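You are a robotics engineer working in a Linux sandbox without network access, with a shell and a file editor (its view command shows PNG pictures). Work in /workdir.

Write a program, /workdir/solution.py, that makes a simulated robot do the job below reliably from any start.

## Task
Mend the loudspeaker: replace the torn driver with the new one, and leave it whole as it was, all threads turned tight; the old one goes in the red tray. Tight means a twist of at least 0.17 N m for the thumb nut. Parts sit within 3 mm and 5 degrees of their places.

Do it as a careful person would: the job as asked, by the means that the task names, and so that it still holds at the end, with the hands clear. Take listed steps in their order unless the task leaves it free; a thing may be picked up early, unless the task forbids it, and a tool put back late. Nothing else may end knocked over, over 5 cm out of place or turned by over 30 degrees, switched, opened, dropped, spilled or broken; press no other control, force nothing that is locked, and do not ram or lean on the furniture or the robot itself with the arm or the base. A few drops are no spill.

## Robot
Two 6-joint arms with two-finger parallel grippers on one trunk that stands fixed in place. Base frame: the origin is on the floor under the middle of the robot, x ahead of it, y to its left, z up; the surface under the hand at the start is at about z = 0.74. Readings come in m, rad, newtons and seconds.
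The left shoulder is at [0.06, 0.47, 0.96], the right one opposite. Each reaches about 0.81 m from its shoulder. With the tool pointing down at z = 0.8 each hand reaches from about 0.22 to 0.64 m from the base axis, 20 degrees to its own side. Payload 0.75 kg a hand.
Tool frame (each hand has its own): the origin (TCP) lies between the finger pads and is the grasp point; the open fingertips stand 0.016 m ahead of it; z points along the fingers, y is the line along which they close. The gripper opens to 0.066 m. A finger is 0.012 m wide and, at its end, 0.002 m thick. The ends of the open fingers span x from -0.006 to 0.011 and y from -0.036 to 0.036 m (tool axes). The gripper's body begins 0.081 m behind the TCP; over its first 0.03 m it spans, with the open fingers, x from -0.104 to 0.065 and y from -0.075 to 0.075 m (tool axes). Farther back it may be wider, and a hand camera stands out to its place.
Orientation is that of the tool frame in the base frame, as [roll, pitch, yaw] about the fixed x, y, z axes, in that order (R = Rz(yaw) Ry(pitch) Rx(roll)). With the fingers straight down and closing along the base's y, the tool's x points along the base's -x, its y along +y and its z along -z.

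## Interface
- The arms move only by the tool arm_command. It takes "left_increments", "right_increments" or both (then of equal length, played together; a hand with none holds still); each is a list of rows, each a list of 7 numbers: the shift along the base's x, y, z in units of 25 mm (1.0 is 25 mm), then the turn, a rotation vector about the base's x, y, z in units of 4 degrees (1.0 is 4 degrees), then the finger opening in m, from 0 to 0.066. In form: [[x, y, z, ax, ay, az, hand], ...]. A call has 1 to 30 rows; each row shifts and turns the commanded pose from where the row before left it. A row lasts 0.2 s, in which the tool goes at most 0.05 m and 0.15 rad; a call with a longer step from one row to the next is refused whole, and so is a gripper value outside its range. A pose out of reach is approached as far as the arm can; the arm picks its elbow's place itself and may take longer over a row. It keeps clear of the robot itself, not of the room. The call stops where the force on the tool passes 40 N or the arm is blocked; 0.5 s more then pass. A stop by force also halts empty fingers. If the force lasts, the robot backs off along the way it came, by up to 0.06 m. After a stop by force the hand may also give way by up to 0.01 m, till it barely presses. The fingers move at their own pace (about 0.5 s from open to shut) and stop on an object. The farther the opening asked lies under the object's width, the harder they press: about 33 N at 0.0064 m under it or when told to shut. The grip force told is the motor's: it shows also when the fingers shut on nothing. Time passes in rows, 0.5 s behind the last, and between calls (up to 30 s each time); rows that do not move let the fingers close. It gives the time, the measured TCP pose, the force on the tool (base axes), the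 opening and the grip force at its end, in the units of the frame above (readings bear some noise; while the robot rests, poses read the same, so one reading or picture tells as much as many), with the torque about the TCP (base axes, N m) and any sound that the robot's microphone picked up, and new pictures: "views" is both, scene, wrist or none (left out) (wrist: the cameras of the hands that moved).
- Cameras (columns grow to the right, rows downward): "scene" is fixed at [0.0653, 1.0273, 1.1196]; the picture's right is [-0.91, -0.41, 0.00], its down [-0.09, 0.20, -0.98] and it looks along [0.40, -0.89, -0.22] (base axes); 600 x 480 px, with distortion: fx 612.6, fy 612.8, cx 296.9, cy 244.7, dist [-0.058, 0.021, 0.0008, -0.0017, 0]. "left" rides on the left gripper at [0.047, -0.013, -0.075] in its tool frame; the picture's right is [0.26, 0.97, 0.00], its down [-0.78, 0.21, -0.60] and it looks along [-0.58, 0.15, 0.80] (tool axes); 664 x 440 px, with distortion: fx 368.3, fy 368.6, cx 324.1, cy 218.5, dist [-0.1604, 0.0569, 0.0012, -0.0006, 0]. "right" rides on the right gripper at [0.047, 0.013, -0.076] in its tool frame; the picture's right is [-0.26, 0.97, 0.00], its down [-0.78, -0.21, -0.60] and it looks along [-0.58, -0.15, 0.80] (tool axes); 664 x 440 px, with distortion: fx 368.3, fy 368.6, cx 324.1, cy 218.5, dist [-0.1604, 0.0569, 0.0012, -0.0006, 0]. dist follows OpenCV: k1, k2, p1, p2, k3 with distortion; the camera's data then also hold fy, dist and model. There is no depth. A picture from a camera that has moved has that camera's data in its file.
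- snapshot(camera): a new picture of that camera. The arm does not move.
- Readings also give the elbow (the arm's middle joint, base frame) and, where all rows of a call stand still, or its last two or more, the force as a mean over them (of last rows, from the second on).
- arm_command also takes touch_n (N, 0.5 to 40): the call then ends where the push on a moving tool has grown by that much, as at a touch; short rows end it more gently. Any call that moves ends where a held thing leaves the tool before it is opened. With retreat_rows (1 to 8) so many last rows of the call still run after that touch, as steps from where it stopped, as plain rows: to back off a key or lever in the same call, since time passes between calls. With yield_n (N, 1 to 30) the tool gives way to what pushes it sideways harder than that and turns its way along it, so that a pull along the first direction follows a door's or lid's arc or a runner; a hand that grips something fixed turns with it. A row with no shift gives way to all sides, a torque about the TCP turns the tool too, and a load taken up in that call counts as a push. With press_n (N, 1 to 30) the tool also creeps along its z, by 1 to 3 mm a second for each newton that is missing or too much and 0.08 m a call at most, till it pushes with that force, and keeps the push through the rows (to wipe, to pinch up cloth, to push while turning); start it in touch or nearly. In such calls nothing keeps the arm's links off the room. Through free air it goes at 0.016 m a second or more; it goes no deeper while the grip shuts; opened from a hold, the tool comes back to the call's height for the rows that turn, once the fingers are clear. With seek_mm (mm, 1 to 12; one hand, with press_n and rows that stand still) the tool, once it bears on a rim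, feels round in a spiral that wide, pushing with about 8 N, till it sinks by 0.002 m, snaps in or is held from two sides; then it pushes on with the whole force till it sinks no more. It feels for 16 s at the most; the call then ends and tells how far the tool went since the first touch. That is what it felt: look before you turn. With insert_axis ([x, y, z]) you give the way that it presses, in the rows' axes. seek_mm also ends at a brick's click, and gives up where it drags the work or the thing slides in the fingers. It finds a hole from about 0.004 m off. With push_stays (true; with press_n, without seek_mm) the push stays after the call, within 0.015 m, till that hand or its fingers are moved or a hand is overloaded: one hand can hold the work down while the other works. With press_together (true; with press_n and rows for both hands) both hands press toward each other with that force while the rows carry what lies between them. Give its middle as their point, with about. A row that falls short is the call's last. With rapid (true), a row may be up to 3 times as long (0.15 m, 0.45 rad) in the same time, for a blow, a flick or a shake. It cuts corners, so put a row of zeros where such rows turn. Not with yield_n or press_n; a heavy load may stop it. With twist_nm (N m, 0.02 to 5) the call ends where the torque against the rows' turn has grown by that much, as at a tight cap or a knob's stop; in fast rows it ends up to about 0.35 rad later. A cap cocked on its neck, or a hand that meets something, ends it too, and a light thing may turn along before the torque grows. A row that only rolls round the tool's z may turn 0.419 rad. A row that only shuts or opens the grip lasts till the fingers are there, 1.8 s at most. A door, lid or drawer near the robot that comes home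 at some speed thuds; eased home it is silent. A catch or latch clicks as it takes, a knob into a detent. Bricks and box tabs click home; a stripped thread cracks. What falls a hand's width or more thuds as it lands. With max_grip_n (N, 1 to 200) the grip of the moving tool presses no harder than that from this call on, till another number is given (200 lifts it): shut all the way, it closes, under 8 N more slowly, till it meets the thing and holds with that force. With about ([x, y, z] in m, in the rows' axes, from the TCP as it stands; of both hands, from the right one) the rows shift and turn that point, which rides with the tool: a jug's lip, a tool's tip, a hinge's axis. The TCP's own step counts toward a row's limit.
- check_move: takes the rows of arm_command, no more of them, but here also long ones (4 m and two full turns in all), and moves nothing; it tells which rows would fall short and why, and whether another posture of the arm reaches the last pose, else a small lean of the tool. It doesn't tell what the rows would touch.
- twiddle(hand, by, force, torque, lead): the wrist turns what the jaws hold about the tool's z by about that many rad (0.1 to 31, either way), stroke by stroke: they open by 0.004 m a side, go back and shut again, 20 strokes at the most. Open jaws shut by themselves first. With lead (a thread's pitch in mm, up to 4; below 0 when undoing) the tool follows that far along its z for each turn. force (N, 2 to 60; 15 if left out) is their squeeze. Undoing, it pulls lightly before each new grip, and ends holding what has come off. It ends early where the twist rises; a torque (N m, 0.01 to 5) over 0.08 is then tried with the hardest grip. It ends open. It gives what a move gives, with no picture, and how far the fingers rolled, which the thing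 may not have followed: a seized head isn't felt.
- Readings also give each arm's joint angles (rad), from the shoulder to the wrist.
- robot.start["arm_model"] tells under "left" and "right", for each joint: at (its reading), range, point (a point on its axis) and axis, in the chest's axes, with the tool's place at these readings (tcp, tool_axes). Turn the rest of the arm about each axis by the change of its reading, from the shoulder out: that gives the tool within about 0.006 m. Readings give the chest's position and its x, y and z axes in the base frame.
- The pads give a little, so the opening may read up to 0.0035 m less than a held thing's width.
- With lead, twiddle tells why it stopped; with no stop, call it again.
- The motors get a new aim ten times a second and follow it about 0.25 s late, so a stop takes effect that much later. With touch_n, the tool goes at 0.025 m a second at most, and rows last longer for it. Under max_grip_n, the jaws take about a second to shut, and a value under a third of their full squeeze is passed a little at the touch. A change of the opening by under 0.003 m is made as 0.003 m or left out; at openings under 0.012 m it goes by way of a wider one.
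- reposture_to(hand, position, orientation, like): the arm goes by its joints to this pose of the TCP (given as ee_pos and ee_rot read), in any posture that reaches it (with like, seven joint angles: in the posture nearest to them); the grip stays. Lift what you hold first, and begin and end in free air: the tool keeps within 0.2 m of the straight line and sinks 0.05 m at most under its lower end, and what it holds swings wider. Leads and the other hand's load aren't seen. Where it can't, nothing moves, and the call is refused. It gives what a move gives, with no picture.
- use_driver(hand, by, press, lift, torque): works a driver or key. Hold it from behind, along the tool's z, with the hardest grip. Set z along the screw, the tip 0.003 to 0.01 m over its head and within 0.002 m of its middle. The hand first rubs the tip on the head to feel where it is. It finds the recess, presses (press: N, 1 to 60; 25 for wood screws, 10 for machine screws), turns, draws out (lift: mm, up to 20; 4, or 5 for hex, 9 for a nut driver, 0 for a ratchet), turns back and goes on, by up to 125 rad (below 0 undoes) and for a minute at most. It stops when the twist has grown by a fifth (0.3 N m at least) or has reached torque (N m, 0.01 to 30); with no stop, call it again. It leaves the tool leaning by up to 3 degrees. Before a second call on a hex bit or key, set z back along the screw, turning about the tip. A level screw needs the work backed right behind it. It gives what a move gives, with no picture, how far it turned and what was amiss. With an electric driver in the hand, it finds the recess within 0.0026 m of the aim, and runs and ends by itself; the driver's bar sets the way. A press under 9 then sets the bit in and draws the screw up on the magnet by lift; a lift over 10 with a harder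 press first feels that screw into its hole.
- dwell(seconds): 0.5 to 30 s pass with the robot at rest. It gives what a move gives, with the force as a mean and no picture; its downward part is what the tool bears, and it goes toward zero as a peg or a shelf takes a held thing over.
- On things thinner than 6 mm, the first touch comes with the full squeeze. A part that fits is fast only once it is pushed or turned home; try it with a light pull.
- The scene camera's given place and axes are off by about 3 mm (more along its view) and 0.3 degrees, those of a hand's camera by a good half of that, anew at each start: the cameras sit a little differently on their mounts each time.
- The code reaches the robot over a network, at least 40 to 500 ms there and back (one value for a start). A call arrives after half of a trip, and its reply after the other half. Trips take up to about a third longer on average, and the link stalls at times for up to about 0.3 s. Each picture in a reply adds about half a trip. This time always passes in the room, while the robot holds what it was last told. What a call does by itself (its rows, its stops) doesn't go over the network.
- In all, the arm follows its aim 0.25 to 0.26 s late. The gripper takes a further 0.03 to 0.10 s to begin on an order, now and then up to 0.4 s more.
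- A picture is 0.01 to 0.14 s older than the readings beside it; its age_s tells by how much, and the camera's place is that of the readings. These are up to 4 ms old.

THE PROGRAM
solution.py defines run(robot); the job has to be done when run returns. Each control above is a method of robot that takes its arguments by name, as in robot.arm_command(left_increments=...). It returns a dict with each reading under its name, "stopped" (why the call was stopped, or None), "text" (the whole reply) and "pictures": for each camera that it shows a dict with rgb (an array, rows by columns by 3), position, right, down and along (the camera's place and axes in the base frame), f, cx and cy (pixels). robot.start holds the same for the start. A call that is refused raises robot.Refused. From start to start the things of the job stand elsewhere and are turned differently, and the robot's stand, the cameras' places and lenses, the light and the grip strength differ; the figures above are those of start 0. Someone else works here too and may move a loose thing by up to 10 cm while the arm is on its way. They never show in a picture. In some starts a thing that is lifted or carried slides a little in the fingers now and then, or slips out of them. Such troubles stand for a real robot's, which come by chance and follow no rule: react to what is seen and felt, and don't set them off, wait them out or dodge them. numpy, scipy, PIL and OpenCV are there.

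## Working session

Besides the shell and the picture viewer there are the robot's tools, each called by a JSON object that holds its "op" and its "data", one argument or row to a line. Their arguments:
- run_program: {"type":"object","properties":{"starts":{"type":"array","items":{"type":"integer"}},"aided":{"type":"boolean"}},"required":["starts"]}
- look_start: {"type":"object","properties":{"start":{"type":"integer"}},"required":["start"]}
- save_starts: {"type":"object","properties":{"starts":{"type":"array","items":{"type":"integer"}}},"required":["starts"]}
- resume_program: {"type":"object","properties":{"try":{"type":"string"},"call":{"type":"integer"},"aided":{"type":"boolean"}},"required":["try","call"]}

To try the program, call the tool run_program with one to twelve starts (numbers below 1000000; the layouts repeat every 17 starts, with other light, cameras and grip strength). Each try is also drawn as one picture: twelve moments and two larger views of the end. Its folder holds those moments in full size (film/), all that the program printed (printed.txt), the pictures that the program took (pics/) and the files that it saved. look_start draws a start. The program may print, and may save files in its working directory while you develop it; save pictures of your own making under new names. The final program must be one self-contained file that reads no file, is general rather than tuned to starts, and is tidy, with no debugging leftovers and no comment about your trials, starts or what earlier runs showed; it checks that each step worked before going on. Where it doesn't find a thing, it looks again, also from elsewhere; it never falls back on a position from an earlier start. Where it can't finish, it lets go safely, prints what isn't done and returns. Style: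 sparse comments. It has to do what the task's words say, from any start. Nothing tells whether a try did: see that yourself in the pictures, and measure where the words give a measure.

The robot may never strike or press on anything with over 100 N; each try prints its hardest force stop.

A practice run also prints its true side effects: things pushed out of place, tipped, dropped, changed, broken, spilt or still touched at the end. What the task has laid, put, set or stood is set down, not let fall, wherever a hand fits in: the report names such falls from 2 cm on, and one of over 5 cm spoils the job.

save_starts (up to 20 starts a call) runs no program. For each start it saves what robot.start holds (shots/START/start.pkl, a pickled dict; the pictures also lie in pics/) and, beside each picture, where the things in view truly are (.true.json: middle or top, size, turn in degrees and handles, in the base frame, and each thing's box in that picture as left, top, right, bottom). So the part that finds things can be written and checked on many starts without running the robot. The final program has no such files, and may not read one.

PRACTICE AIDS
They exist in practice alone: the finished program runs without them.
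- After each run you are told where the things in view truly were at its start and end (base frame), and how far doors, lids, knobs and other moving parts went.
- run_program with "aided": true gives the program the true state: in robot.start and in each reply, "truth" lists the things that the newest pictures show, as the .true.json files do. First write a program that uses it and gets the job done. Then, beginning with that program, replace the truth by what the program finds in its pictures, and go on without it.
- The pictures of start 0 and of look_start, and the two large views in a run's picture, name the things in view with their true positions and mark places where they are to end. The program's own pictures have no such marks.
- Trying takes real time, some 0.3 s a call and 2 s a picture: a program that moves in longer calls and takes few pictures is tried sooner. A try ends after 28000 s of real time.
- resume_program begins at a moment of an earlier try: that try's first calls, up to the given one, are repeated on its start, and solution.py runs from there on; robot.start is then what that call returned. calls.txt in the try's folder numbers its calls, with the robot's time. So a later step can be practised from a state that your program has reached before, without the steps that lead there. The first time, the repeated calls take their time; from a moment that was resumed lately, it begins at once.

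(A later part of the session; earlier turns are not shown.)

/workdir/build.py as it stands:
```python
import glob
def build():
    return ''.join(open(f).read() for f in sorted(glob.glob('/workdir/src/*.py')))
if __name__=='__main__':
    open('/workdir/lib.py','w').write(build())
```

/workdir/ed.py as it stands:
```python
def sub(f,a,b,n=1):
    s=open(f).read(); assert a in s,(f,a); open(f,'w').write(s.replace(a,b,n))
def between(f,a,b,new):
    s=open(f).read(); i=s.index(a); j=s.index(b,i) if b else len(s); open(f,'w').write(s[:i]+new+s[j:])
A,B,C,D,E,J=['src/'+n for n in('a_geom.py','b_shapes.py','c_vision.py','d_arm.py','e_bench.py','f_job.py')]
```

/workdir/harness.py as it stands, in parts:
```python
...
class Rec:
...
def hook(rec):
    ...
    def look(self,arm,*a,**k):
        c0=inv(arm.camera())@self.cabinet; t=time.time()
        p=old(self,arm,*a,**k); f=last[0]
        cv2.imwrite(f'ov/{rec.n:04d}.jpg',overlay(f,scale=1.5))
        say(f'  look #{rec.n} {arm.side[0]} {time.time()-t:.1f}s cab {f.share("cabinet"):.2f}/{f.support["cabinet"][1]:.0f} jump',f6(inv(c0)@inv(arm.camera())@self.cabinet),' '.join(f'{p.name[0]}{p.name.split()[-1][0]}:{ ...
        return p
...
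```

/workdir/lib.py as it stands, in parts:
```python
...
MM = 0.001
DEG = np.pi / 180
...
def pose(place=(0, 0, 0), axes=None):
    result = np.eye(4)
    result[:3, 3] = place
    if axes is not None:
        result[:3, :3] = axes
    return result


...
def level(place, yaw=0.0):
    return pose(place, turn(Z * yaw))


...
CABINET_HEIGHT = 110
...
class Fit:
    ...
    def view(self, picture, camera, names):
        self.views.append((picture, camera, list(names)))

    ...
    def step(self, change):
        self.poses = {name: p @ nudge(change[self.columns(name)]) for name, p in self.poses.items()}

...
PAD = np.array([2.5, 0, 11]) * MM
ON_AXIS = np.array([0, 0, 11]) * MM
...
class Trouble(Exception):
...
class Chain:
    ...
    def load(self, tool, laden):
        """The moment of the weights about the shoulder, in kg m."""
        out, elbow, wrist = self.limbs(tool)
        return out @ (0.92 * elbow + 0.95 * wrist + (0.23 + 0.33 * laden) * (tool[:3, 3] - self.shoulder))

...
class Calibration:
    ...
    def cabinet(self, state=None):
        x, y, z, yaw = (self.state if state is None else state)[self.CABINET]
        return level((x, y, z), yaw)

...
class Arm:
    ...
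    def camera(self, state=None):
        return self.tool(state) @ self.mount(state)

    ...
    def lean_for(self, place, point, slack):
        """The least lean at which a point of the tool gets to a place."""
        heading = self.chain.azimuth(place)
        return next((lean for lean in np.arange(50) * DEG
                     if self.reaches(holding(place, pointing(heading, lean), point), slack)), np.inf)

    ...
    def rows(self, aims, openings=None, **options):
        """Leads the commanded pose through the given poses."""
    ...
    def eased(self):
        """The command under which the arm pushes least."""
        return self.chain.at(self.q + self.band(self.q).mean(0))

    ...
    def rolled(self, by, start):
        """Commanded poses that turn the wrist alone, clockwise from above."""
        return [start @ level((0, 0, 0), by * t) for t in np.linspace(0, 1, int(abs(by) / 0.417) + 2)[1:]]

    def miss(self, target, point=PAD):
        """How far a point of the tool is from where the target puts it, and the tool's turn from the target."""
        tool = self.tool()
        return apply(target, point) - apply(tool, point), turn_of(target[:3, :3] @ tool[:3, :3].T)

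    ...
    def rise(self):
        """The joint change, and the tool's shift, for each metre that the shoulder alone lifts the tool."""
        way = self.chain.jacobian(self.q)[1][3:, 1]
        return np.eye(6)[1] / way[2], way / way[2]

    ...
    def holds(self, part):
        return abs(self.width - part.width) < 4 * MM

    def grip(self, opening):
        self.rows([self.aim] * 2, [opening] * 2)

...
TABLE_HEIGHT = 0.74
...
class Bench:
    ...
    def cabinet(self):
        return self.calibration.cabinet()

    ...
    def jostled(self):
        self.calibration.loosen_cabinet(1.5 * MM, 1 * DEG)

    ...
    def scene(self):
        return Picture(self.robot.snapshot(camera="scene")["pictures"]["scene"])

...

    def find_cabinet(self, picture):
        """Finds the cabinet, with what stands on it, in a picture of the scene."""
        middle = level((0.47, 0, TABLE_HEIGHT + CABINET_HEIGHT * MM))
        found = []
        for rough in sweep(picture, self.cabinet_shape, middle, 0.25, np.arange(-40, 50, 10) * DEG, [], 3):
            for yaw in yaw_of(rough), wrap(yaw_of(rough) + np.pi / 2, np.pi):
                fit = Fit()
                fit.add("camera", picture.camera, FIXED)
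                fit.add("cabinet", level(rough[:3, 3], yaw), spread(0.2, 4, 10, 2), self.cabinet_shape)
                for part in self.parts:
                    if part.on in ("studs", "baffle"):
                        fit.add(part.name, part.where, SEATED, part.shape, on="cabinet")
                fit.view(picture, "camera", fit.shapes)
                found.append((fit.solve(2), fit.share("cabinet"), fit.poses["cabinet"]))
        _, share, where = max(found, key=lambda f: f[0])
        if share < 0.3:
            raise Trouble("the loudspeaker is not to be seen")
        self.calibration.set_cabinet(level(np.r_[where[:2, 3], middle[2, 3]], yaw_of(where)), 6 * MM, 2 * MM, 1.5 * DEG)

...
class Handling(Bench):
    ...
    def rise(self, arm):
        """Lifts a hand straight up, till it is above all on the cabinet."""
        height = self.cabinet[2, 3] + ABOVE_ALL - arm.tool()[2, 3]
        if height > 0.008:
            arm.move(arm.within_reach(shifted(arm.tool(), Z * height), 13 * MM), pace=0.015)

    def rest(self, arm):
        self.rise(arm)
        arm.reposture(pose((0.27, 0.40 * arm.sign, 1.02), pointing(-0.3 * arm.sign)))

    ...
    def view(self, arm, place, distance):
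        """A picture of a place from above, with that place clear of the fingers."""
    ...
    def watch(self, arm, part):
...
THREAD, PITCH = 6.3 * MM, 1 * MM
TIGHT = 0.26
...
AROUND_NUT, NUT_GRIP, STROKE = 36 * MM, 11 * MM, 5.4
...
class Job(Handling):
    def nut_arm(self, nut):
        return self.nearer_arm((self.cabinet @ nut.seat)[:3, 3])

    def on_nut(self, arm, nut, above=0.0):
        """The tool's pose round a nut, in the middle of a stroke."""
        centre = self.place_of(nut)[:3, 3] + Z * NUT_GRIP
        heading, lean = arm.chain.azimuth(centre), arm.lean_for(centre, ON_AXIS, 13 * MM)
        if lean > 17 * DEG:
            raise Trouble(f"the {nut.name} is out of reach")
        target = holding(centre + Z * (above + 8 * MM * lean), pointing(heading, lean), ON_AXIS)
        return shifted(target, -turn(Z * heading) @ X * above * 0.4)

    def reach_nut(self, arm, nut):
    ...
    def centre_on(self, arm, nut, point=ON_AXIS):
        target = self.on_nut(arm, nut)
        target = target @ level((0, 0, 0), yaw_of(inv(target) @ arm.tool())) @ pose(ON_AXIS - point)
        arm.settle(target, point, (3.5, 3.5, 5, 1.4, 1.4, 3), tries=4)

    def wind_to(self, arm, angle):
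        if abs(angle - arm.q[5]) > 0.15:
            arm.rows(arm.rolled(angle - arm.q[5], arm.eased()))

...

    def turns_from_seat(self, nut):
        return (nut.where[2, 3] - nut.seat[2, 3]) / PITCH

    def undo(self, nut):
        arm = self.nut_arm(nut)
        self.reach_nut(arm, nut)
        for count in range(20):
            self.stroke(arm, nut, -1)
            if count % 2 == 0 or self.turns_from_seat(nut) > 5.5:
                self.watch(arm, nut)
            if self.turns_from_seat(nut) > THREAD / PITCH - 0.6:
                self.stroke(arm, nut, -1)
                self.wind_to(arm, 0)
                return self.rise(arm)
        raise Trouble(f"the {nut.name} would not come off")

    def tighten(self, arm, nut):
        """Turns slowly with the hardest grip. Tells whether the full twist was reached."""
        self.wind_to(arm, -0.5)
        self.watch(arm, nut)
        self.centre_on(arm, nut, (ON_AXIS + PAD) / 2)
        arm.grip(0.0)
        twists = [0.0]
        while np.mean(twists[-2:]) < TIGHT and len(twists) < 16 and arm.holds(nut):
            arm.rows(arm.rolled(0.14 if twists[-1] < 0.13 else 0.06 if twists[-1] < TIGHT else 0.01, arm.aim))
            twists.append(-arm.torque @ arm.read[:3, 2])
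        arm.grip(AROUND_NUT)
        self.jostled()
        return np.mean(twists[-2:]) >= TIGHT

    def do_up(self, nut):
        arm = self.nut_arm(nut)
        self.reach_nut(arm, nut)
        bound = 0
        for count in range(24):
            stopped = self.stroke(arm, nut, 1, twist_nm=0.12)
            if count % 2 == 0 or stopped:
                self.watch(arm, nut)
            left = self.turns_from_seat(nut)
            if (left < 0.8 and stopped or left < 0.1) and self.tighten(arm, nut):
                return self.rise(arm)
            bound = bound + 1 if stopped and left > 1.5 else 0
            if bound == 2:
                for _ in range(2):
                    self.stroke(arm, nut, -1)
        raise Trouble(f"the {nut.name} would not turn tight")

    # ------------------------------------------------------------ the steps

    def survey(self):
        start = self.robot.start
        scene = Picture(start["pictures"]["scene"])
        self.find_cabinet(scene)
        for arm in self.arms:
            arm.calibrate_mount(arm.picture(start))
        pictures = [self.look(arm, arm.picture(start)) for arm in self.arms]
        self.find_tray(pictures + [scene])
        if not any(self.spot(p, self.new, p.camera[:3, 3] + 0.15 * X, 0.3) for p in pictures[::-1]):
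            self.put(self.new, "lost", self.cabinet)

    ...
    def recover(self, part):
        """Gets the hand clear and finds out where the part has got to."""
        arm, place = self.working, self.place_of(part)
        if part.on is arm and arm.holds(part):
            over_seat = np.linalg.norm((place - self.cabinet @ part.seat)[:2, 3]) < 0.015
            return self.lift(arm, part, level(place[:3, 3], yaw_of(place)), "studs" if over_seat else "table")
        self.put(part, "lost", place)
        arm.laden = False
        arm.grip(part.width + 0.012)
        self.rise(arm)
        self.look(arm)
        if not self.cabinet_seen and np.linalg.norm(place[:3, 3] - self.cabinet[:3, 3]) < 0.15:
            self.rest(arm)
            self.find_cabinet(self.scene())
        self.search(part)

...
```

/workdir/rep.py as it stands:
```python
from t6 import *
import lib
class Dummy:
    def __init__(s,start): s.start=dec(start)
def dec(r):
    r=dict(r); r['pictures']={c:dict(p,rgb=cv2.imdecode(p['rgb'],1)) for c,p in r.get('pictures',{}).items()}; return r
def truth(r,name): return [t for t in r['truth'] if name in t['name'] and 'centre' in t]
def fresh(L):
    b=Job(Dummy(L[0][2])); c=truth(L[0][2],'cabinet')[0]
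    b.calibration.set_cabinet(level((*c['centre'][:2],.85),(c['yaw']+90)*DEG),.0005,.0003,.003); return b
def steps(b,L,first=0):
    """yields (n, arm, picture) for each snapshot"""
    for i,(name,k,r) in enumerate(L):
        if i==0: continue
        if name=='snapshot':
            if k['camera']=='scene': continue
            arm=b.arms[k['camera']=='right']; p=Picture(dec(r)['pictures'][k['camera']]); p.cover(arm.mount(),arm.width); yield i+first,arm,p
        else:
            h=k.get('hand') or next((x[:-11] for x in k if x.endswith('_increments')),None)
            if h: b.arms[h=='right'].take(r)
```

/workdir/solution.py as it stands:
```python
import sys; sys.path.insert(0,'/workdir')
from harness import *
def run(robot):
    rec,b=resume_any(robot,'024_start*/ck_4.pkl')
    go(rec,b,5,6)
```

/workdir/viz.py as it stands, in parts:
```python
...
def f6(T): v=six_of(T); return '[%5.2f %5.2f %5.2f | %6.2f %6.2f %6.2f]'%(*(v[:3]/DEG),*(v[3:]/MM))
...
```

View /workdir/v/m.png

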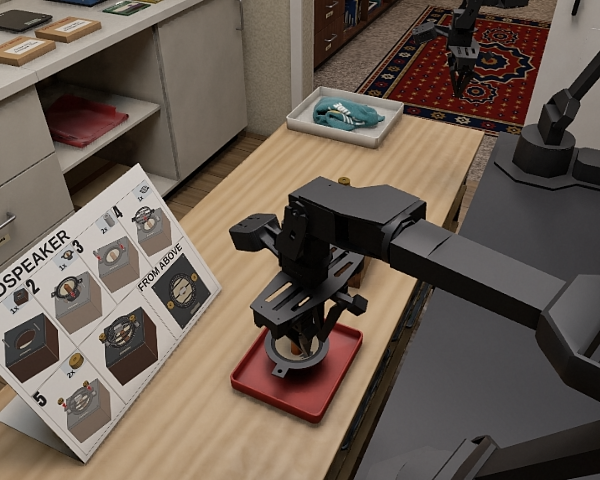

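```bash
cd /workdir; cat > e1.py <<'E'
from ed import *
between(J,'    def wind_to(self, arm, angle):','    def turns_from_seat','''    def wind_to(self, arm, nut, angle):
        """Turns the open fingers round a nut."""
        if np.linalg.norm(arm.miss(self.on_nut(arm, nut), ON_AXIS)[0][:2]) > 4.5 * MM:
            raise Trouble(f"the fingers are off the {nut.name}")
        if abs(angle - arm.q[5]) > 0.15:
            arm.rows(arm.rolled(angle - arm.q[5], arm.eased()))

    def turned(self, nut, by):
        nut.where[2, 3] = np.clip(nut.where[2, 3] - by / (2 * np.pi) * PITCH, nut.seat[2, 3], nut.seat[2, 3] + THREAD)
        self.jostled()

    def stroke(self, arm, nut, by, **options):
        """Grips, turns, opens and turns back. Tells whether it was stopped on the way."""
        self.wind_to(arm, nut, -by / 2)
        self.centre_on(arm, nut)
        start = arm.eased()
        there = arm.rolled(by, start)
        back = arm.rolled(-by, there[-1])
        try:
            arm.rows([start] * 2 + there + there[-1:] + back,
                     [AROUND_NUT] + [nut.width - 6 * MM] * (1 + len(there)) + [AROUND_NUT] * (1 + len(back)), **options)
        except Trouble:
            self.turned(nut, arm.q[5] + by / 2)
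            arm.grip(AROUND_NUT)
            self.watch(arm, nut)
            return True
        self.turned(nut, by)
        return False

''')
between(J,'    def undo(self, nut):','    # ------------------------------------------------------------ the steps','''    def undo(self, nut):
        arm = self.nut_arm(nut)
        self.reach_nut(arm, nut)
        for count in range(20):
            self.stroke(arm, nut, -STROKE)
            if count % 2 == 0 or self.turns_from_seat(nut) > 5.5:
                self.watch(arm, nut)
            if self.turns_from_seat(nut) > THREAD / PITCH - 0.6:
                self.stroke(arm, nut, -STROKE)
                self.wind_to(arm, nut, 0)
                return self.rise(arm)
        raise Trouble(f"the {nut.name} would not come off")

    def tighten(self, arm, nut):
        """One slow stroke, feeling the twist at each step. Tells whether the full twist was reached."""
        self.wind_to(arm, nut, -1.8)
        self.watch(arm, nut)
        self.centre_on(arm, nut, (ON_AXIS + PAD) / 2)
        arm.grip(0.0)
        twists = [0.0]
        while np.mean(twists[-2:]) < TIGHT and arm.holds(nut) and arm.q[5] < 1.6 + (twists[-1] > 0.08):
            arm.rows(arm.rolled(np.interp(twists[-1], [0.06, 0.1, TIGHT - 0.02, TIGHT], [0.28, 0.16, 0.06, 0.01]), arm.aim))
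            twists.append(-arm.torque @ arm.read[:3, 2])
        arm.grip(AROUND_NUT)
        self.turned(nut, arm.q[5] + 1.8)
        self.watch(arm, nut)
        return np.mean(twists[-2:]) >= TIGHT

    def do_up(self, nut):
        arm = self.nut_arm(nut)
        self.reach_nut(arm, nut)
        for count in range(24):
            by = min(STROKE, (self.turns_from_seat(nut) - 0.65) * 2 * np.pi)
            bound = self.stroke(arm, nut, by, twist_nm=0.12) if by > 1.5 else self.tighten(arm, nut)
            if by > 1.5 and (count % 2 == 0 or self.turns_from_seat(nut) < 2.5):
                self.watch(arm, nut)
            if bound and by <= 1.5 and self.turns_from_seat(nut) < 0.8:
                return self.rise(arm)
            if bound and self.turns_from_seat(nut) > 1.5:
                self.stroke(arm, nut, -STROKE)
        raise Trouble(f"the {nut.name} would not turn tight")

''')
sub(J,'''            self.rest(arm)
            self.find_cabinet(self.scene())
''','''            self.find_cabinet(self.view(arm, self.cabinet[:3, 3], 0.3), self.cabinet, 0.12)
            self.look(arm)
''')
sub(J,"self.find_cabinet(scene)","self.find_cabinet(scene, level((0.47, 0, TABLE_HEIGHT + CABINET_HEIGHT * MM)), 0.25)")
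sub(E,'''    def find_cabinet(self, picture):
        """Finds the cabinet, with what stands on it, in a picture of the scene."""
        middle = level((0.47, 0, TABLE_HEIGHT + CABINET_HEIGHT * MM))
''','''    def find_cabinet(self, picture, middle, reach):
        """Finds the cabinet, with what stands on it, within that reach of a pose."""
''')
sub(E,"middle, 0.25, np.arange(-40","middle, reach, np.arange(-40")
sub('harness.py',"for p in self.parts if p.sought>0),","for p in self.parts if p.sought>0),*[f'turns {self.turns_from_seat(p):.2f}' for p in self.nuts if p.on=='studs' and p.sought>100],")
E
python3 e1.py; python3 build.py; cat > t21.py <<'E'
from rep import *
import time
L=load('runs/024_start4/rec.pkl')
n,b=pickle.load(open('runs/024_start4/ck_9.pkl','rb'))
b.nuts[1].on='studs'; b.nuts[1].where=b.nuts[1].seat.copy()
for i,arm,p in steps(b,L[299:],299):
    if i in (349,353,361,363,365):
        p.camera=arm.camera(); c=b.calibration.state.copy(),b.calibration.covariance.copy(); t=time.time()
        try:
            b.find_cabinet(p,b.cabinet,.12); print(i,f6(b.cabinet),time.time()-t); b.look(arm,p); print('   ',f6(b.cabinet),b.cabinet_seen)
        except Trouble as e: print(i,e)
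        b.calibration.state,b.calibration.covariance=c
E
python3 t21.py; grep -c "left the tool" runs/024*/log.txt; grep -n "out of reach" runs/024_start3/log.txt | cut -c1-400
```

```text
349 [ 0.00  0.00  5.04 | 422.51 -54.46 851.53] 5.681140899658203
    [ 0.00  0.00  5.04 | 422.44 -54.37 851.49] True
353 [ 0.00  0.00  5.01 | 423.15 -53.87 851.53] 4.533900260925293
    [ 0.00  0.00  5.02 | 422.99 -53.89 851.45] True
361 [ 0.00  0.00  5.01 | 422.55 -54.38 851.53] 4.919574022293091
    [ 0.00  0.00  4.98 | 422.56 -54.34 851.48] True
363 [ 0.00  0.00  4.94 | 423.15 -54.36 851.53] 6.4552037715911865
    [ 0.00  0.00  4.95 | 423.11 -54.32 851.52] True
365 [ 0.00  0.00  6.68 | 378.98 -66.59 851.53] 1.9621920585632324
    [ 0.00  0.00  5.31 | 379.35 -66.51 851.85] True
runs/024_start0/log.txt:0
runs/024_start1/log.txt:0
runs/024_start15/log.txt:0
runs/024_start16/log.txt:0
runs/024_start2/log.txt:2
runs/024_start3/log.txt:1
runs/024_start4/log.txt:1
runs/024_start5/log.txt:0
runs/024_start6/log.txt:0
runs/024_start7/log.txt:0
runs/024_start8/log.txt:4
runs/024_start9/log.txt:4
46:  #25 t70 arm_ l n29 d[-0.3 -1.4 -5.2] r2  -> [460.8  16.4 922.6] F[-2.   2.   0.5] T[-0.06, -0.09, -0.04] w20.8 g0 left hand out of reach, approached as far as the arm can: row 13 (row 13: the arm is stretched; short by 0.002 m and 0.349 rad)
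48:  #27 t74 arm_ l n13 d[ 0.4 -1.5 10. ] r241  -> [458.4  16.4 915.2] F[ 2.3 -3.1 -0.4] T[0.02, 0.07, 0.02] w35.8 g0 left hand out of reach, approached as far as the arm can: row 6 (row 6: the arm is stretched; short by 0.002 m and 0.192 rad)
49:PRINT Trying again, as the left arm fell short: out of reach
```

```bash
cd /workdir; sed -n 12,52p runs/024_start3/log.txt | sed 's/arm_ //; s/stops so far.*//' | cut -c1-210; grep "out of reach" runs/024_start8/log.txt | sed 's/.*-> //; s/F\[.*approached as far as the arm can//' | cut -c1-200
```

```text
===== 0 take_off_nut left nut
  #1 t8 repo r n1 d[0 0 0] r0  -> [ 272.1 -393.6 1023.3] F[2.2 0.5 1.5] T[-0.01, 0.04, 0.01] w66.0 g0
  #2 t9 repo l n1 d[0 0 0] r0  -> [ 276.    86.2 1071.6] F[-2.4  3.1 -2.5] T[-0.08, -0.05, 0.02] w66.0 g0
  #3 t12 l n9 d[ 176.   -48.5 -124.2] r53  -> [452.   38.  945.4] F[-3.6  4.4 -1.2] T[0.0, -0.02, -0.02] w40.0 g0
      miss [-1.8 -1.9  1.8] [-0.3  0.3 -0. ] dq [ 192.  519. -451.  -96. -200. 1112.] lag [ -0. -12.  -8.   0.   0.   2.] slack 17
  look #4 l 2.0s cab 0.74/304 jump [-0.01  0.09 -0.13 |  -2.45  -5.29   5.20] ln:0.73/116 ls:0.48/20 gg:0.69/469 td:0.72/303
  #5 t14 l n2 d[  1.7 -15.6 -31.1] r1  -> [454.4  21.9 917.9] F[-0.4 -1.   1.3] T[0.09, 0.03, 0.02] w40.0 g0
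      miss [-0.5  1.4  2.3] [ 0.2 -0.2  0.4] dq [-12.  50.  -0.   8. -76. -16.] lag [ -1. -13.   6.  -2.  -6.  -7.] slack 17
  look #6 l 2.2s cab 0.70/262 jump [ 0.00 -0.03 -0.10 |  -0.18  -0.13   0.03] ln:0.66/143 ls:0.46/23 gg:0.69/617 td:0.71/380
  #7 t17 l n3 d[  7.8  -7.  -13.5] r1  -> [459.8  17.4 901.5] F[-2.7  3.7  0.2] T[0.07, 0.06, 0.01] w40.0 g0
      miss [-0.2 -0.1  0.8] [-0.2  0.  -0.4] dq [ -1.  41. -21. -10. -24. -13.] lag [  0.  -5. -18.   2.  -2.   2.] slack 16
  #8 t20 l n9 d[-0.7  1.1  7.4] r153  -> [460.1  17.2 904.9] F[-0.5 -0.5  0.3] T[0.03, 0.04, 0.01] w40.0 g0
  #9 t27 l n29 d[ 0.2 -0.1  3.4] r0  -> [459.3  17.1 904.1] F[ 1.  -0.6  0.1] T[-0.04, 0.0, 0.01] w35.7 g0
  look #10 l 2.9s cab 0.79/174 jump [-0.07  0.04  0.31 |   0.15  -0.13  -0.26] ln:0.66/157 ls:0.64/9 rs:0.05/4 gg:0.69/1015 td:0.68/455
  #11 t35 l n29 d[-0.8 -0.1 -0.8] r0  -> [459.5  16.5 905.9] F[ 1.4 -2.5  0.7] T[0.05, 0.03, 0.0] w35.8 g0
  #12 t42 l n29 d[ 0.2 -0.6  1.8] r0  -> [459.4  15.4 910.3] F[ 2.6 -2.6  0.8] T[0.06, 0.07, -0.02] w35.7 g0
  look #13 l 3.5s cab 0.75/174 jump [-0.11  0.05 -0.31 |  -0.72   0.01   1.91] ln:0.66/157 rn:0.37/20 ls:0.63/9 rs:0.16/3 gg:0.68/1023 td:0.70/461
  #14 t45 l n1 d[ -2.2   4.3 -14.8] r2  -> [457.3  19.4 902.1] F[-2.8  1.1  0.9] T[-0.07, -0.03, -0.01] w35.7 g0
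      corr [-0.5  0.4 -0.1 -1.7  1.1 -4.1] > [-0.7 -1.3 -0.2  3.1  0.2  4.3] cmd [-0. 24.  0. -5. 19. -7.] got [ 0. 10.  5. -4. 15. -1.] lag [ 0. -9.  0. -4. -5. -5.]
  #15 t46 l n1 d[ 2.5 -3.1 23.2] r3  -> [458.3  18.8 902.8] F[ 4.7 -4.6 -0.7] T[0.06, 0.02, 0.0] w35.7 g0
      corr [-0.7 -1.3 -0.2  3.1  0.2  4.3] > [-0.8 -0.9 -0.2  1.8 -0.3  3.5] cmd [ -0. -38.   0.  -0. -12.  -0.] got [  0.  -4.   6.  -2. -10.  -1.] lag [  0. -43.  -5.  -2.  -8.  -4.]
  #16 t47 l n1 d[ 1.  -1.2  3.5] r1  -> [459.3  17.6 905.8] F[ 0.9 -2.5 -1. ] T[0.02, 0.01, 0.0] w35.7 g0
      corr [-0.8 -0.9 -0.2  1.8 -0.3  3.5] > [-0.8 -0.1 -0.2  0.1 -0.3  0.3] cmd [-0. -5.  0. -0. -7. -0.] got [  0.  -8.   6.  -0. -12.  -0.] lag [  0. -40. -12.  -2.  -3.  -4.]
  #17 t54 l n29 d[ -1.4   1.  -12.1] r1  -> [459.3  17.1 908.2] F[-1.3  1.2  0.4] T[-0.01, -0.05, 0.0] w36.0 g0
  #18 t57 l n29 d[-0.1 -0.4  2.4] r0  -> [458.1  18.4 911.2] F[-1.7  2.9  2.5] T[-0.04, -0.07, -0.03] w21.9 g4 stopped in row 7 (left hand): the held thing left the tool; the commanded pose is now the measured 
  #19 t59 l n2 d[0. 0. 0.] r0  -> [458.1  18.5 911.3] F[-1.1  1.3  0.3] T[0.0, 0.01, -0.03] w35.8 g0
  look #20 l 2.3s cab 0.63/361 jump [ 0.08 -0.08 -0.15 |   0.27  -0.19  -0.90] ln:0.65/158 rn:0.65/71 rs:0.59/7 gg:0.68/615 td:0.66/356
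  #21 t62 l n7 d[ 1.1 -2.2 13. ] r106  -> [459.4  15.3 928.1] F[-4.5  5.2 -0.7] T[-0.07, -0.06, -0.02] w35.8 g0
  #22 t63 l n1 d[ -0.3   2.9 -38.6] r4  -> [458.1  18.6 894. ] F[-1.5  1.4  4.1] T[0.02, 0.1, -0.05] w35.8 g0
      corr [  0.5   0.3   0.1  -1.4   1.8 -22.3] > [ 0.2 -3.1  0.2  2.6  0.6 12.4] cmd [ -0.  75. -20.  -8.  12.  -5.] got [-0. 57. -1. -6.  4.  3.] lag [ -6. -26.  69. -27. -57. -17.]
  #23 t65 l n1 d[ 2.1 -1.6 21.2] r2  -> [459.9  17.8 896.8] F[-1.8  1.5 -1.1] T[-0.08, -0.03, -0.01] w35.8 g0
      corr [ 0.2 -3.1  0.2  2.6  0.6 12.4] > [ 0.  -2.8 -0.5  0.8 -0.3  9.7] cmd [ -0. -34.  -1.  -3.  -2.  -9.] got [  0.   9. -27.  -4.  12. -13.] lag [ -6. -70.  95. -26. -71. -14.]
  #24 t66 l n1 d[ 1.2 -1.4 17.9] r1  -> [460.9  16.9 906.6] F[ 0.7 -0.6 -2.8] T[-0.06, -0.12, -0.02] w35.8 g0
      corr [ 0.  -2.8 -0.5  0.8 -0.3  9.7] > [ 0.  -2.2 -0.4 -0.6 -0.5 -0.2] cmd [ -0. -16. -27.  -0.  18.  -0.] got [  0.  -1. -31.   0.  20.   2.] lag [ -7. -85.  99. -26. -73. -16.]
  #25 t70 l n29 d[-0.3 -1.4 -5.2] r2  -> [460.8  16.4 922.6] F[-2.   2.   0.5] T[-0.06, -0.09, -0.04] w20.8 g0 left hand out of reach, approached as far as the arm can: row 13 (row 13: the arm is stretched; sho
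  #26 t71 l n2 d[0. 0. 0.] r0  -> [460.4  16.8 919.8] F[ 0.2 -0.4  0.4] T[0.03, 0.09, 0.01] w35.8 g0
  #27 t74 l n13 d[ 0.4 -1.5 10. ] r241  -> [458.4  16.4 915.2] F[ 2.3 -3.1 -0.4] T[0.02, 0.07, 0.02] w35.8 g0 left hand out of reach, approached as far as the arm can: row 6 (row 6: the arm is stretched; short 
PRINT Trying again, as the left arm fell short: out of reach
  #28 t75 l n2 d[0. 0. 0.] r0  -> [458.5  16.4 915.7] F[ 2.1 -2.4 -1.1] T[0.02, 0.03, 0.01] w35.8 g0
  #29 t77 l n4 d[-9.1 11.1 33.8] r3  -> [449.   28.1 945.9] F[ 1.5 -1.9 -2. ] T[0.05, 0.08, 0.03] w35.8 g0
      miss [ -1.4  -0.  -17.7] [0.  1.4 0.4] dq [   0. -188.  266.    1. -100.    6.] lag [  2. -25.  26.   2. -23.  -2.] slack 12
[508.8 -29.8 919.6] : row 5 (row 5: the arm is stretched; short by 0.002 m and 0.279 rad)
[495.9 -22.1 906.7] : row 4 (row 4: the arm is stretched; short by 0.002 m and 0.14 rad)
PRINT Trying again, as the right arm fell short: out of reach
[507.  -21.7 911.4] : row 1 (row 1: the arm is stretched; short by 0.013 m and 0.017 rad)
PRINT Trying again, as the right arm fell short: out of reach
[512.7 -21.3 916.5] : row 1 (row 1: the arm is stretched; short by 0.038 m and 0.087 rad)
PRINT Trying again, as the right arm fell short: out of reach
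```

```bash
cd /workdir; cat > e1.py <<'E'
from ed import *
sub(J,'''arm.lean_for(centre, ON_AXIS, 13 * MM)
        if lean > 17 * DEG:''','''arm.lean_for(centre, ON_AXIS, 26 * MM)
        if lean > 20 * DEG:''')
E
python3 e1.py; python3 build.py; cp v/sol_all.py solution.py; cat solution.py; cat > sb.sh <<'E'
# usage: sb.sh NNN  summary of a batch
for d in /workdir/runs/$1_*/; do echo "$(basename $d): $(grep -a CHECKPOINT $d/log.txt | tail -1 | cut -d' ' -f3-8) $(grep -a -c stopped $d/log.txt) stops; t$(grep -ao ' t[0-9]* ' $d/log.txt | tail -1)"; grep -a "^PRINT" $d/log.txt | cut -c1-150 | sed 's/^PRINT/     /'; done
E
```

```text
import sys; sys.path.insert(0,'/workdir')
from harness import *
def run(robot): go(*begin(robot))
```

{"op": "run_program", "data": {
  "starts": [1,3,4,6,8,9,10,11,13,14,15,16],
  "aided": true
}}

```text
start 1: the program ran to its end; ended at 863 s after 559 calls; force stops 0; side effects: none; picture: runs/034_start1/film.png
truly, at the start (base frame, m): new driver middle [0.432, -0.281, 0.774], turned -102.0 degrees; spacer sleeve middle [0.46, 0.017, 0.865], turned -90.0 degrees; spacer sleeve middle [0.46, -0.117, 0.865], turned -90.0 degrees; speaker guard middle [0.46, -0.05, 0.885], turned -90.0 degrees; thumb nut middle [0.46, 0.017, 0.888], turned -90.0 degrees; thumb nut middle [0.46, -0.117, 0.888], turned -90.0 degrees; torn driver middle [0.46, -0.05, 0.836], turned -90.0 degrees; red tray top [0.409, 0.248, 0.745], turned -99.0 degrees; loudspeaker cabinet middle [0.46, -0.05, 0.816], turned -90.0 degrees; red tray middle [0.409, 0.248, 0.754], turned -99.0 degrees
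truly, at the end (base frame, m): new driver middle [0.466, -0.056, 0.836], turned -94.0 degrees; spacer sleeve middle [0.47, 0.012, 0.865], turned -94.0 degrees; speaker guard middle [0.466, -0.056, 0.885], turned -95.0 degrees; thumb nut middle [0.471, 0.012, 0.892], turned -44.0 degrees; torn driver middle [0.409, 0.255, 0.779], turned -121.0 degrees; red tray top [0.409, 0.248, 0.745], turned -99.0 degrees; loudspeaker cabinet middle [0.466, -0.055, 0.816], turned -94.0 degrees; red tray middle [0.409, 0.248, 0.754], turned -99.0 degrees; valve tray middle [0.425, 0.145, 0.579], turned -90.0 degrees; fittings tray middle [0.425, -0.15, 0.578], turned -90.0 degrees; loudspeaker leaflet middle [0.714, 0.333, 0.873], turned -92.0 degrees
Trying again, as the fingers are off the right nut
Trying again, as the fingers are off the left nut
Trying again, as the fingers are off the left nut
Trying again, as the fingers are off the left nut
TROUBLE in 11 screw_on left nut the fingers are off the left nut

start 3: the program ran to its end; ended at 994 s after 541 calls; force stops 0; side effects: none; picture: runs/034_start3/film.png
truly, at the start (base frame, m): new driver middle [0.486, -0.301, 0.774], turned 96.0 degrees; spacer sleeve middle [0.46, 0.017, 0.865], turned -90.0 degrees; spacer sleeve middle [0.46, -0.117, 0.865], turned -90.0 degrees; speaker guard middle [0.46, -0.05, 0.885], turned -90.0 degrees; thumb nut middle [0.46, 0.017, 0.888], turned -90.0 degrees; thumb nut middle [0.46, -0.117, 0.888], turned -90.0 degrees; torn driver middle [0.46, -0.05, 0.836], turned -90.0 degrees; red tray top [0.399, 0.231, 0.745], turned -94.0 degrees; loudspeaker cabinet middle [0.46, -0.05, 0.816], turned -90.0 degrees; red tray middle [0.399, 0.231, 0.754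], turned -94.0 degrees
truly, at the end (base frame, m): new driver middle [0.467, -0.05, 0.836], turned 84.0 degrees; speaker guard middle [0.467, -0.051, 0.885], turned -95.0 degrees; thumb nut middle [0.422, 0.021, 0.857], turned 164.0 degrees; torn driver middle [0.394, 0.232, 0.779], turned -60.0 degrees; red tray middle [0.399, 0.231, 0.754], turned -94.0 degrees; loudspeaker leaflet middle [0.688, 0.375, 0.873], turned -99.0 degrees; loudspeaker cabinet middle [0.468, -0.05, 0.816], turned -95.0 degrees; valve tray middle [0.425, 0.145, 0.579], turned -90.0 degrees
Trying again, as the fingers are off the left nut
Trying again, as the fingers are off the left nut
Trying again, as the fingers are off the left nut
Trying again, as the new driver is not where it should be
Trying again, as the right arm fell short: stopped in row 11 (right hand): the held thing left the tool; the commanded pose is now the measured one
Trying again, as the fingers are off the right nut
Trying again, as the right nut is not to be found
Trying again, as the right nut is not to be found
TROUBLE in 10 screw_on right nut the right nut is not to be found

start 4: the program ran to its end; ended at 938 s after 593 calls; force stops 0; side effects: none; picture: runs/034_start4/film.png
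truly, at the start (base frame, m): new driver middle [0.392, -0.318, 0.774], turned 91.0 degrees; spacer sleeve middle [0.41, 0.017, 0.865], turned -90.0 degrees; spacer sleeve middle [0.41, -0.117, 0.865], turned -90.0 degrees; speaker guard middle [0.41, -0.05, 0.885], turned -90.0 degrees; thumb nut middle [0.41, 0.017, 0.888], turned -90.0 degrees; thumb nut middle [0.41, -0.117, 0.888], turned -90.0 degrees; torn driver middle [0.41, -0.05, 0.836], turned -90.0 degrees; red tray top [0.357, 0.248, 0.745], turned -91.0 degrees; loudspeaker cabinet middle [0.41, -0.05, 0.816], turned -90.0 degrees; red tray middle [0.357, 0.248, 0.754], turned -91.0 degrees
truly, at the end (base frame, m): new driver middle [0.41, -0.037, 0.836], turned 90.0 degrees; spacer sleeve middle [0.41, 0.03, 0.865], turned -52.0 degrees; speaker guard middle [0.41, -0.038, 0.885], turned -89.0 degrees; thumb nut middle [0.409, 0.03, 0.888], turned 46.0 degrees; thumb nut middle [0.411, -0.104, 0.888], turned 14.0 degrees; torn driver middle [0.359, 0.248, 0.779], turned -59.0 degrees; red tray middle [0.358, 0.248, 0.754], turned -91.0 degrees; loudspeaker leaflet middle [0.671, 0.359, 0.873], turned -88.0 degrees; loudspeaker cabinet middle [0.41, -0.037, 0.816], turned -89.0 degrees
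Trying again, as the fingers are off the left nut
Trying again, as the fingers are off the left nut
DONE

start 6: the program ran to its end; ended at 809 s after 533 calls; force stops 0; side effects: none; picture: runs/034_start6/film.png
truly, at the start (base frame, m): new driver middle [0.438, -0.335, 0.774], turned 97.0 degrees; spacer sleeve middle [0.46, 0.017, 0.865], turned -90.0 degrees; spacer sleeve middle [0.46, -0.117, 0.865], turned -90.0 degrees; speaker guard middle [0.46, -0.05, 0.885], turned -90.0 degrees; thumb nut middle [0.46, 0.017, 0.888], turned -90.0 degrees; thumb nut middle [0.46, -0.117, 0.888], turned -90.0 degrees; torn driver middle [0.46, -0.05, 0.836], turned -90.0 degrees; red tray top [0.444, 0.258, 0.745], turned -105.0 degrees; loudspeaker cabinet middle [0.46, -0.05, 0.816], turned -90.0 degrees; red tray middle [0.444, 0.258, 0.754], turned -105.0 degrees
truly, at the end (base frame, m): new driver middle [0.463, -0.051, 0.836], turned 87.0 degrees; spacer sleeve middle [0.467, 0.017, 0.865], turned -107.0 degrees; speaker guard middle [0.464, -0.051, 0.885], turned -92.0 degrees; thumb nut middle [0.467, 0.017, 0.891], turned 76.0 degrees; torn driver middle [0.444, 0.255, 0.779], turned -61.0 degrees; loudspeaker cabinet middle [0.464, -0.05, 0.816], turned -93.0 degrees; red tray middle [0.444, 0.258, 0.754], turned -105.0 degrees; valve tray middle [0.425, 0.145, 0.579], turned -90.0 degrees; fittings tray middle [0.425, -0.15, 0.578], turned -90.0 degrees; loudspeaker leaflet middle [0.712, 0.368, 0.873], turned -89.0 degrees
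Trying again, as the fingers are off the left nut
Trying again, as the right arm fell short: stopped in row 7 (right hand): the held thing left the tool; the commanded pose is now the measured one
Trying again, as the left arm fell short: out of reach
Trying again, as the fingers are off the left nut
Trying again, as the fingers are off the left nut
TROUBLE in 11 screw_on left nut the fingers are off the left nut

start 8: the program ran to its end; ended at 107 s after 61 calls; force stops 0; side effects: none; picture: runs/034_start8/film.png
truly, at the start (base frame, m): new driver middle [0.511, -0.33, 0.774], turned -94.0 degrees; spacer sleeve middle [0.51, -0.033, 0.865], turned -90.0 degrees; spacer sleeve middle [0.51, -0.167, 0.865], turned -90.0 degrees; speaker guard middle [0.51, -0.1, 0.885], turned -90.0 degrees; thumb nut middle [0.51, -0.033, 0.888], turned -90.0 degrees; thumb nut middle [0.51, -0.167, 0.888], turned -90.0 degrees; torn driver middle [0.51, -0.1, 0.836], turned -90.0 degrees; red tray top [0.471, 0.215, 0.745], turned -73.0 degrees; loudspeaker cabinet middle [0.51, -0.1, 0.816], turned -90.0 degrees; red tray middle [0.471, 0.215, 0.754], turned -73.0 degrees
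truly, at the end (base frame, m): new driver middle [0.511, -0.33, 0.774], turned -94.0 degrees; spacer sleeve middle [0.517, -0.024, 0.865], turned -97.0 degrees; speaker guard middle [0.509, -0.091, 0.885], turned -97.0 degrees; thumb nut middle [0.517, -0.024, 0.891], turned 155.0 degrees; thumb nut middle [0.501, -0.157, 0.888], turned -97.0 degrees; torn driver middle [0.509, -0.09, 0.836], turned -97.0 degrees; red tray top [0.471, 0.215, 0.745], turned -73.0 degrees; loudspeaker cabinet middle [0.509, -0.09, 0.816], turned -97.0 degrees; red tray middle [0.471, 0.215, 0.754], turned -73.0 degrees; valve tray middle [0.475, 0.095, 0.579], turned -90.0 degrees; fittings tray middle [0.475, -0.2, 0.578], turned -90.0 degrees
Trying again, as the fingers are off the left nut
Trying again, as the fingers are off the left nut
Trying again, as the left nut is out of reach
TROUBLE in 0 take_off_nut left nut the left nut is out of reach

start 9: the program ran to its end; ended at 978 s after 711 calls; force stops 0; side effects: none; picture: runs/034_start9/film.png
truly, at the start (base frame, m): new driver middle [0.421, -0.3, 0.774], turned -26.0 degrees; spacer sleeve middle [0.46, 0.067, 0.865], turned -90.0 degrees; spacer sleeve middle [0.46, -0.067, 0.865], turned -90.0 degrees; speaker guard middle [0.46, 0.0, 0.885], turned -90.0 degrees; thumb nut middle [0.46, 0.067, 0.888], turned -90.0 degrees; thumb nut middle [0.46, -0.067, 0.888], turned -90.0 degrees; torn driver middle [0.46, 0.0, 0.836], turned -90.0 degrees; red tray top [0.448, 0.309, 0.745], turned -100.0 degrees; loudspeaker cabinet middle [0.46, 0.0, 0.816], turned -90.0 degrees; red tray middle [0.448, 0.309, 0.754], turned -100.0 degrees
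truly, at the end (base frame, m): new driver middle [0.457, -0.005, 0.836], turned -92.0 degrees; spacer sleeve middle [0.459, 0.061, 0.865], turned -108.0 degrees; speaker guard middle [0.456, -0.006, 0.885], turned -93.0 degrees; thumb nut middle [0.46, 0.062, 0.888], turned 45.0 degrees; thumb nut middle [0.453, -0.072, 0.888], turned 104.0 degrees; torn driver middle [0.445, 0.312, 0.779], turned -45.0 degrees; red tray middle [0.448, 0.308, 0.754], turned -100.0 degrees
Trying again, as the new driver would not go over the studs
Trying again, as the right arm fell short: out of reach
Trying again, as the right arm fell short: out of reach
DONE

start 10: the program ran to its end; ended at 974 s after 572 calls; force stops 0; side effects: none; picture: runs/034_start10/film.png
truly, at the start (base frame, m): new driver middle [0.356, -0.221, 0.774], turned 81.0 degrees; spacer sleeve middle [0.41, 0.117, 0.865], turned -90.0 degrees; spacer sleeve middle [0.41, -0.017, 0.865], turned -90.0 degrees; speaker guard middle [0.41, 0.05, 0.885], turned -90.0 degrees; thumb nut middle [0.41, 0.117, 0.888], turned -90.0 degrees; thumb nut middle [0.41, -0.017, 0.888], turned -90.0 degrees; torn driver middle [0.41, 0.05, 0.836], turned -90.0 degrees; red tray top [0.389, 0.35, 0.745], turned -70.0 degrees; loudspeaker cabinet middle [0.41, 0.05, 0.816], turned -90.0 degrees; red tray middle [0.389, 0.35, 0.754], turned -70.0 degrees
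truly, at the end (base frame, m): new driver middle [0.411, 0.036, 0.836], turned 90.0 degrees; spacer sleeve middle [0.412, 0.103, 0.865], turned -93.0 degrees; speaker guard middle [0.41, 0.036, 0.885], turned -91.0 degrees; thumb nut middle [0.412, 0.104, 0.888], turned 10.0 degrees; thumb nut middle [0.41, -0.03, 0.888], turned 52.0 degrees; torn driver middle [0.388, 0.346, 0.779], turned -61.0 degrees; red tray middle [0.39, 0.35, 0.754], turned -70.0 degrees; loudspeaker leaflet middle [0.641, 0.491, 0.873], turned -88.0 degrees
Trying again, as the fingers are off the right nut
Trying again, as the fingers are off the right nut
Trying again, as the right arm fell short: out of reach
DONE

start 11: the program ran to its end; ended at 733 s after 434 calls; force stops 0; side effects: mo nut2 on the floor; picture: runs/034_start11/film.png
truly, at the start (base frame, m): new driver middle [0.4, -0.275, 0.774], turned -121.0 degrees; spacer sleeve middle [0.41, 0.017, 0.865], turned -90.0 degrees; spacer sleeve middle [0.41, -0.117, 0.865], turned -90.0 degrees; speaker guard middle [0.41, -0.05, 0.885], turned -90.0 degrees; thumb nut middle [0.41, 0.017, 0.888], turned -90.0 degrees; thumb nut middle [0.41, -0.117, 0.888], turned -90.0 degrees; torn driver middle [0.41, -0.05, 0.836], turned -90.0 degrees; red tray top [0.353, 0.231, 0.745], turned -84.0 degrees; loudspeaker cabinet middle [0.41, -0.05, 0.816], turned -90.0 degrees; red tray middle [0.353, 0.231, 0.754], turned -84.0 degrees
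truly, at the end (base frame, m): new driver middle [0.41, -0.051, 0.836], turned -90.0 degrees; spacer sleeve middle [0.41, 0.017, 0.865], turned -85.0 degrees; spacer sleeve middle [0.409, -0.118, 0.865], turned -90.0 degrees; speaker guard middle [0.409, -0.051, 0.885], turned -90.0 degrees; thumb nut middle [0.358, 0.018, 0.857], turned 48.0 degrees; torn driver middle [0.353, 0.23, 0.779], turned -135.0 degrees; red tray top [0.353, 0.231, 0.745], turned -84.0 degrees; red tray middle [0.353, 0.231, 0.754], turned -84.0 degrees; loudspeaker leaflet middle [0.638, 0.355, 0.873], turned -100.0 degrees; loudspeaker cabinet middle [0.41, -0.051, 0.816], turned -90.0 degrees
Trying again, as the right nut is not where it should be
Trying again, as the right nut is not to be found
Trying again, as the right nut is not to be found
TROUBLE in 10 screw_on right nut the right nut is not to be found

start 13: the program ran to its end; ended at 911 s after 491 calls; force stops 0; side effects: none; picture: runs/034_start13/film.png
truly, at the start (base frame, m): new driver middle [0.392, -0.277, 0.774], turned 51.0 degrees; spacer sleeve middle [0.41, 0.067, 0.865], turned -90.0 degrees; spacer sleeve middle [0.41, -0.067, 0.865], turned -90.0 degrees; speaker guard middle [0.41, 0.0, 0.885], turned -90.0 degrees; thumb nut middle [0.41, 0.067, 0.888], turned -90.0 degrees; thumb nut middle [0.41, -0.067, 0.888], turned -90.0 degrees; torn driver middle [0.41, 0.0, 0.836], turned -90.0 degrees; red tray top [0.381, 0.281, 0.745], turned -100.0 degrees; loudspeaker cabinet middle [0.41, 0.0, 0.816], turned -90.0 degrees; red tray middle [0.381, 0.281, 0.754], turned -100.0 degrees
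truly, at the end (base frame, m): new driver middle [0.41, 0.003, 0.836], turned 91.0 degrees; spacer sleeve middle [0.408, 0.071, 0.865], turned -87.0 degrees; spacer sleeve middle [0.41, -0.064, 0.865], turned -88.0 degrees; speaker guard middle [0.409, 0.004, 0.885], turned -88.0 degrees; thumb nut middle [0.408, 0.071, 0.888], turned 33.0 degrees; torn driver middle [0.381, 0.288, 0.779], turned -45.0 degrees; red tray top [0.381, 0.281, 0.745], turned -100.0 degrees; red tray middle [0.381, 0.281, 0.754], turned -100.0 degrees; loudspeaker leaflet middle [0.637, 0.411, 0.873], turned -93.0 degrees
Trying again, as the right arm fell short: stopped in row 5 (right hand): the held thing left the tool; the commanded pose is now the measured one
DONE

start 14: the program ran to its end; ended at 756 s after 467 calls; force stops 0; side effects: none; picture: runs/034_start14/film.png
truly, at the start (base frame, m): new driver middle [0.414, -0.267, 0.774], turned -119.0 degrees; spacer sleeve middle [0.46, 0.017, 0.865], turned -90.0 degrees; spacer sleeve middle [0.46, -0.117, 0.865], turned -90.0 degrees; speaker guard middle [0.46, -0.05, 0.885], turned -90.0 degrees; thumb nut middle [0.46, 0.017, 0.888], turned -90.0 degrees; thumb nut middle [0.46, -0.117, 0.888], turned -90.0 degrees; torn driver middle [0.46, -0.05, 0.836], turned -90.0 degrees; red tray top [0.415, 0.228, 0.745], turned -99.0 degrees; red tray middle [0.415, 0.228, 0.754], turned -99.0 degrees; loudspeaker cabinet middle [0.46, -0.05, 0.816], turned -90.0 degrees; preamp valve middle [0.348, 0.145, 0.608], turned -102.0 degrees; preamp valve middle [0.348, 0.065, 0.608], turned -82.0 degrees; preamp valve middle [0.348, 0.225, 0.608], turned -81.0 degrees
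truly, at the end (base frame, m): new driver middle [0.459, -0.053, 0.836], turned -91.0 degrees; spacer sleeve middle [0.461, 0.014, 0.865], turned -91.0 degrees; spacer sleeve middle [0.458, -0.12, 0.865], turned -91.0 degrees; speaker guard middle [0.459, -0.053, 0.885], turned -91.0 degrees; thumb nut middle [0.41, 0.016, 0.857], turned 51.0 degrees; thumb nut middle [0.458, -0.119, 0.888], turned 9.0 degrees; torn driver middle [0.414, 0.231, 0.779], turned -59.0 degrees; red tray top [0.416, 0.228, 0.745], turned -99.0 degrees; loudspeaker cabinet middle [0.46, -0.052, 0.816], turned -91.0 degrees; fittings tray middle [0.425, -0.15, 0.578], turned -90.0 degrees; fuse cap middle [0.348, -0.15, 0.587], turned -90.0 degrees; lamp jewel middle [0.348, -0.23, 0.585], turned -90.0 degrees; red tray middle [0.416, 0.228, 0.754], turned -99.0 degrees; preamp valve middle [0.348, 0.065, 0.608], turned -82.0 degrees; preamp valve middle [0.348, 0.145, 0.608], turned -102.0 degrees; valve tray middle [0.425, 0.145, 0.579], turned -90.0 degrees
Trying again, as the new driver is not where it should be
Trying again, as the fingers are off the right nut
Trying again, as the right nut is not where it should be
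Trying again, as the right nut is not where it should be
TROUBLE in 10 screw_on right nut the right nut is not where it should be

start 15: the program ran to its end; ended at 293 s after 136 calls; force stops 0; side effects: none; picture: runs/034_start15/film.png
truly, at the start (base frame, m): new driver middle [0.425, -0.195, 0.774], turned -17.0 degrees; spacer sleeve middle [0.46, 0.117, 0.865], turned -90.0 degrees; spacer sleeve middle [0.46, -0.017, 0.865], turned -90.0 degrees; speaker guard middle [0.46, 0.05, 0.885], turned -90.0 degrees; thumb nut middle [0.46, 0.117, 0.888], turned -90.0 degrees; thumb nut middle [0.46, -0.017, 0.888], turned -90.0 degrees; torn driver middle [0.46, 0.05, 0.836], turned -90.0 degrees; red tray top [0.409, 0.359, 0.745], turned -76.0 degrees; loudspeaker cabinet middle [0.46, 0.05, 0.816], turned -90.0 degrees; red tray middle [0.409, 0.359, 0.754], turned -76.0 degrees; preamp valve middle [0.348, 0.245, 0.608], turned -102.0 degrees; preamp valve middle [0.348, 0.165, 0.608], turned -82.0 degrees; preamp valve middle [0.348, 0.325, 0.608], turned -81.0 degrees; fuse cap middle [0.348, -0.05, 0.587], turned -90.0 degrees; lamp jewel middle [0.348, -0.13, 0.585], turned -90.0 degrees; loudspeaker leaflet middle [0.675, 0.468, 0.873], turned -96.0 degrees
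truly, at the end (base frame, m): new driver middle [0.425, -0.195, 0.774], turned -17.0 degrees; spacer sleeve middle [0.476, 0.104, 0.865], turned -95.0 degrees; spacer sleeve middle [0.464, -0.029, 0.865], turned -95.0 degrees; speaker guard middle [0.47, 0.038, 0.885], turned -96.0 degrees; thumb nut middle [0.427, 0.11, 0.857], turned 44.0 degrees; thumb nut middle [0.463, -0.029, 0.894], turned -162.0 degrees; torn driver middle [0.47, 0.038, 0.836], turned -96.0 degrees; red tray top [0.409, 0.359, 0.745], turned -76.0 degrees; loudspeaker cabinet middle [0.469, 0.038, 0.816], turned -96.0 degrees; red tray middle [0.409, 0.359, 0.754], turned -76.0 degrees; fuse cap middle [0.348, -0.05, 0.587], turned -90.0 degrees; fittings tray middle [0.425, -0.05, 0.578], turned -90.0 degrees; lamp jewel middle [0.348, -0.13, 0.585], turned -90.0 degrees; preamp valve middle [0.348, 0.165, 0.608], turned -82.0 degrees; preamp valve middle [0.348, 0.245, 0.608], turned -102.0 degrees; valve tray middle [0.425, 0.245, 0.579], turned -90.0 degrees
Trying again, as the fingers are off the left nut
Trying again, as the right nut is not where it should be
Trying again, as the fingers are off the right nut
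Trying again, as the fingers are off the right nut
TROUBLE in 1 take_off_nut right nut the fingers are off the right nut

start 16: the program ran to its end; ended at 666 s after 421 calls; force stops 0; side effects: mo nut2 on the floor; picture: runs/034_start16/film.png
truly, at the start (base frame, m): new driver middle [0.436, -0.113, 0.774], turned -38.0 degrees; spacer sleeve middle [0.46, 0.167, 0.865], turned -90.0 degrees; spacer sleeve middle [0.46, 0.033, 0.865], turned -90.0 degrees; speaker guard middle [0.46, 0.1, 0.885], turned -90.0 degrees; thumb nut middle [0.46, 0.167, 0.888], turned -90.0 degrees; thumb nut middle [0.46, 0.033, 0.888], turned -90.0 degrees; torn driver middle [0.46, 0.1, 0.836], turned -90.0 degrees; red tray top [0.422, 0.39, 0.745], turned -72.0 degrees; loudspeaker cabinet middle [0.46, 0.1, 0.816], turned -90.0 degrees; red tray middle [0.422, 0.39, 0.754], turned -72.0 degrees
truly, at the end (base frame, m): new driver middle [0.446, 0.081, 0.836], turned -79.0 degrees; spacer sleeve middle [0.433, 0.147, 0.865], turned -98.0 degrees; speaker guard middle [0.445, 0.081, 0.885], turned -79.0 degrees; thumb nut middle [0.383, 0.136, 0.857], turned 51.0 degrees; torn driver middle [0.418, 0.396, 0.779], turned -59.0 degrees; red tray top [0.422, 0.39, 0.745], turned -72.0 degrees; red tray middle [0.422, 0.39, 0.754], turned -72.0 degrees; loudspeaker cabinet middle [0.446, 0.081, 0.816], turned -79.0 degrees; loudspeaker leaflet middle [0.69, 0.509, 0.873], turned -84.0 degrees; valve tray middle [0.425, 0.295, 0.579], turned -90.0 degrees; amplifier chassis middle [0.42, 0.605, 0.624], turned -90.0 degrees
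truly, parts that move: beech bench leaf turns from 0 (shut) to 90 (open) degrees: -0 at the start, -0 to -0 on the way, -0 at the end
Trying again, as the right nut is not where it should be
Trying again, as the fingers are off the right nut
Trying again, as the right nut is not where it should be
TROUBLE in 10 screw_on right nut the right nut is not to be found
```

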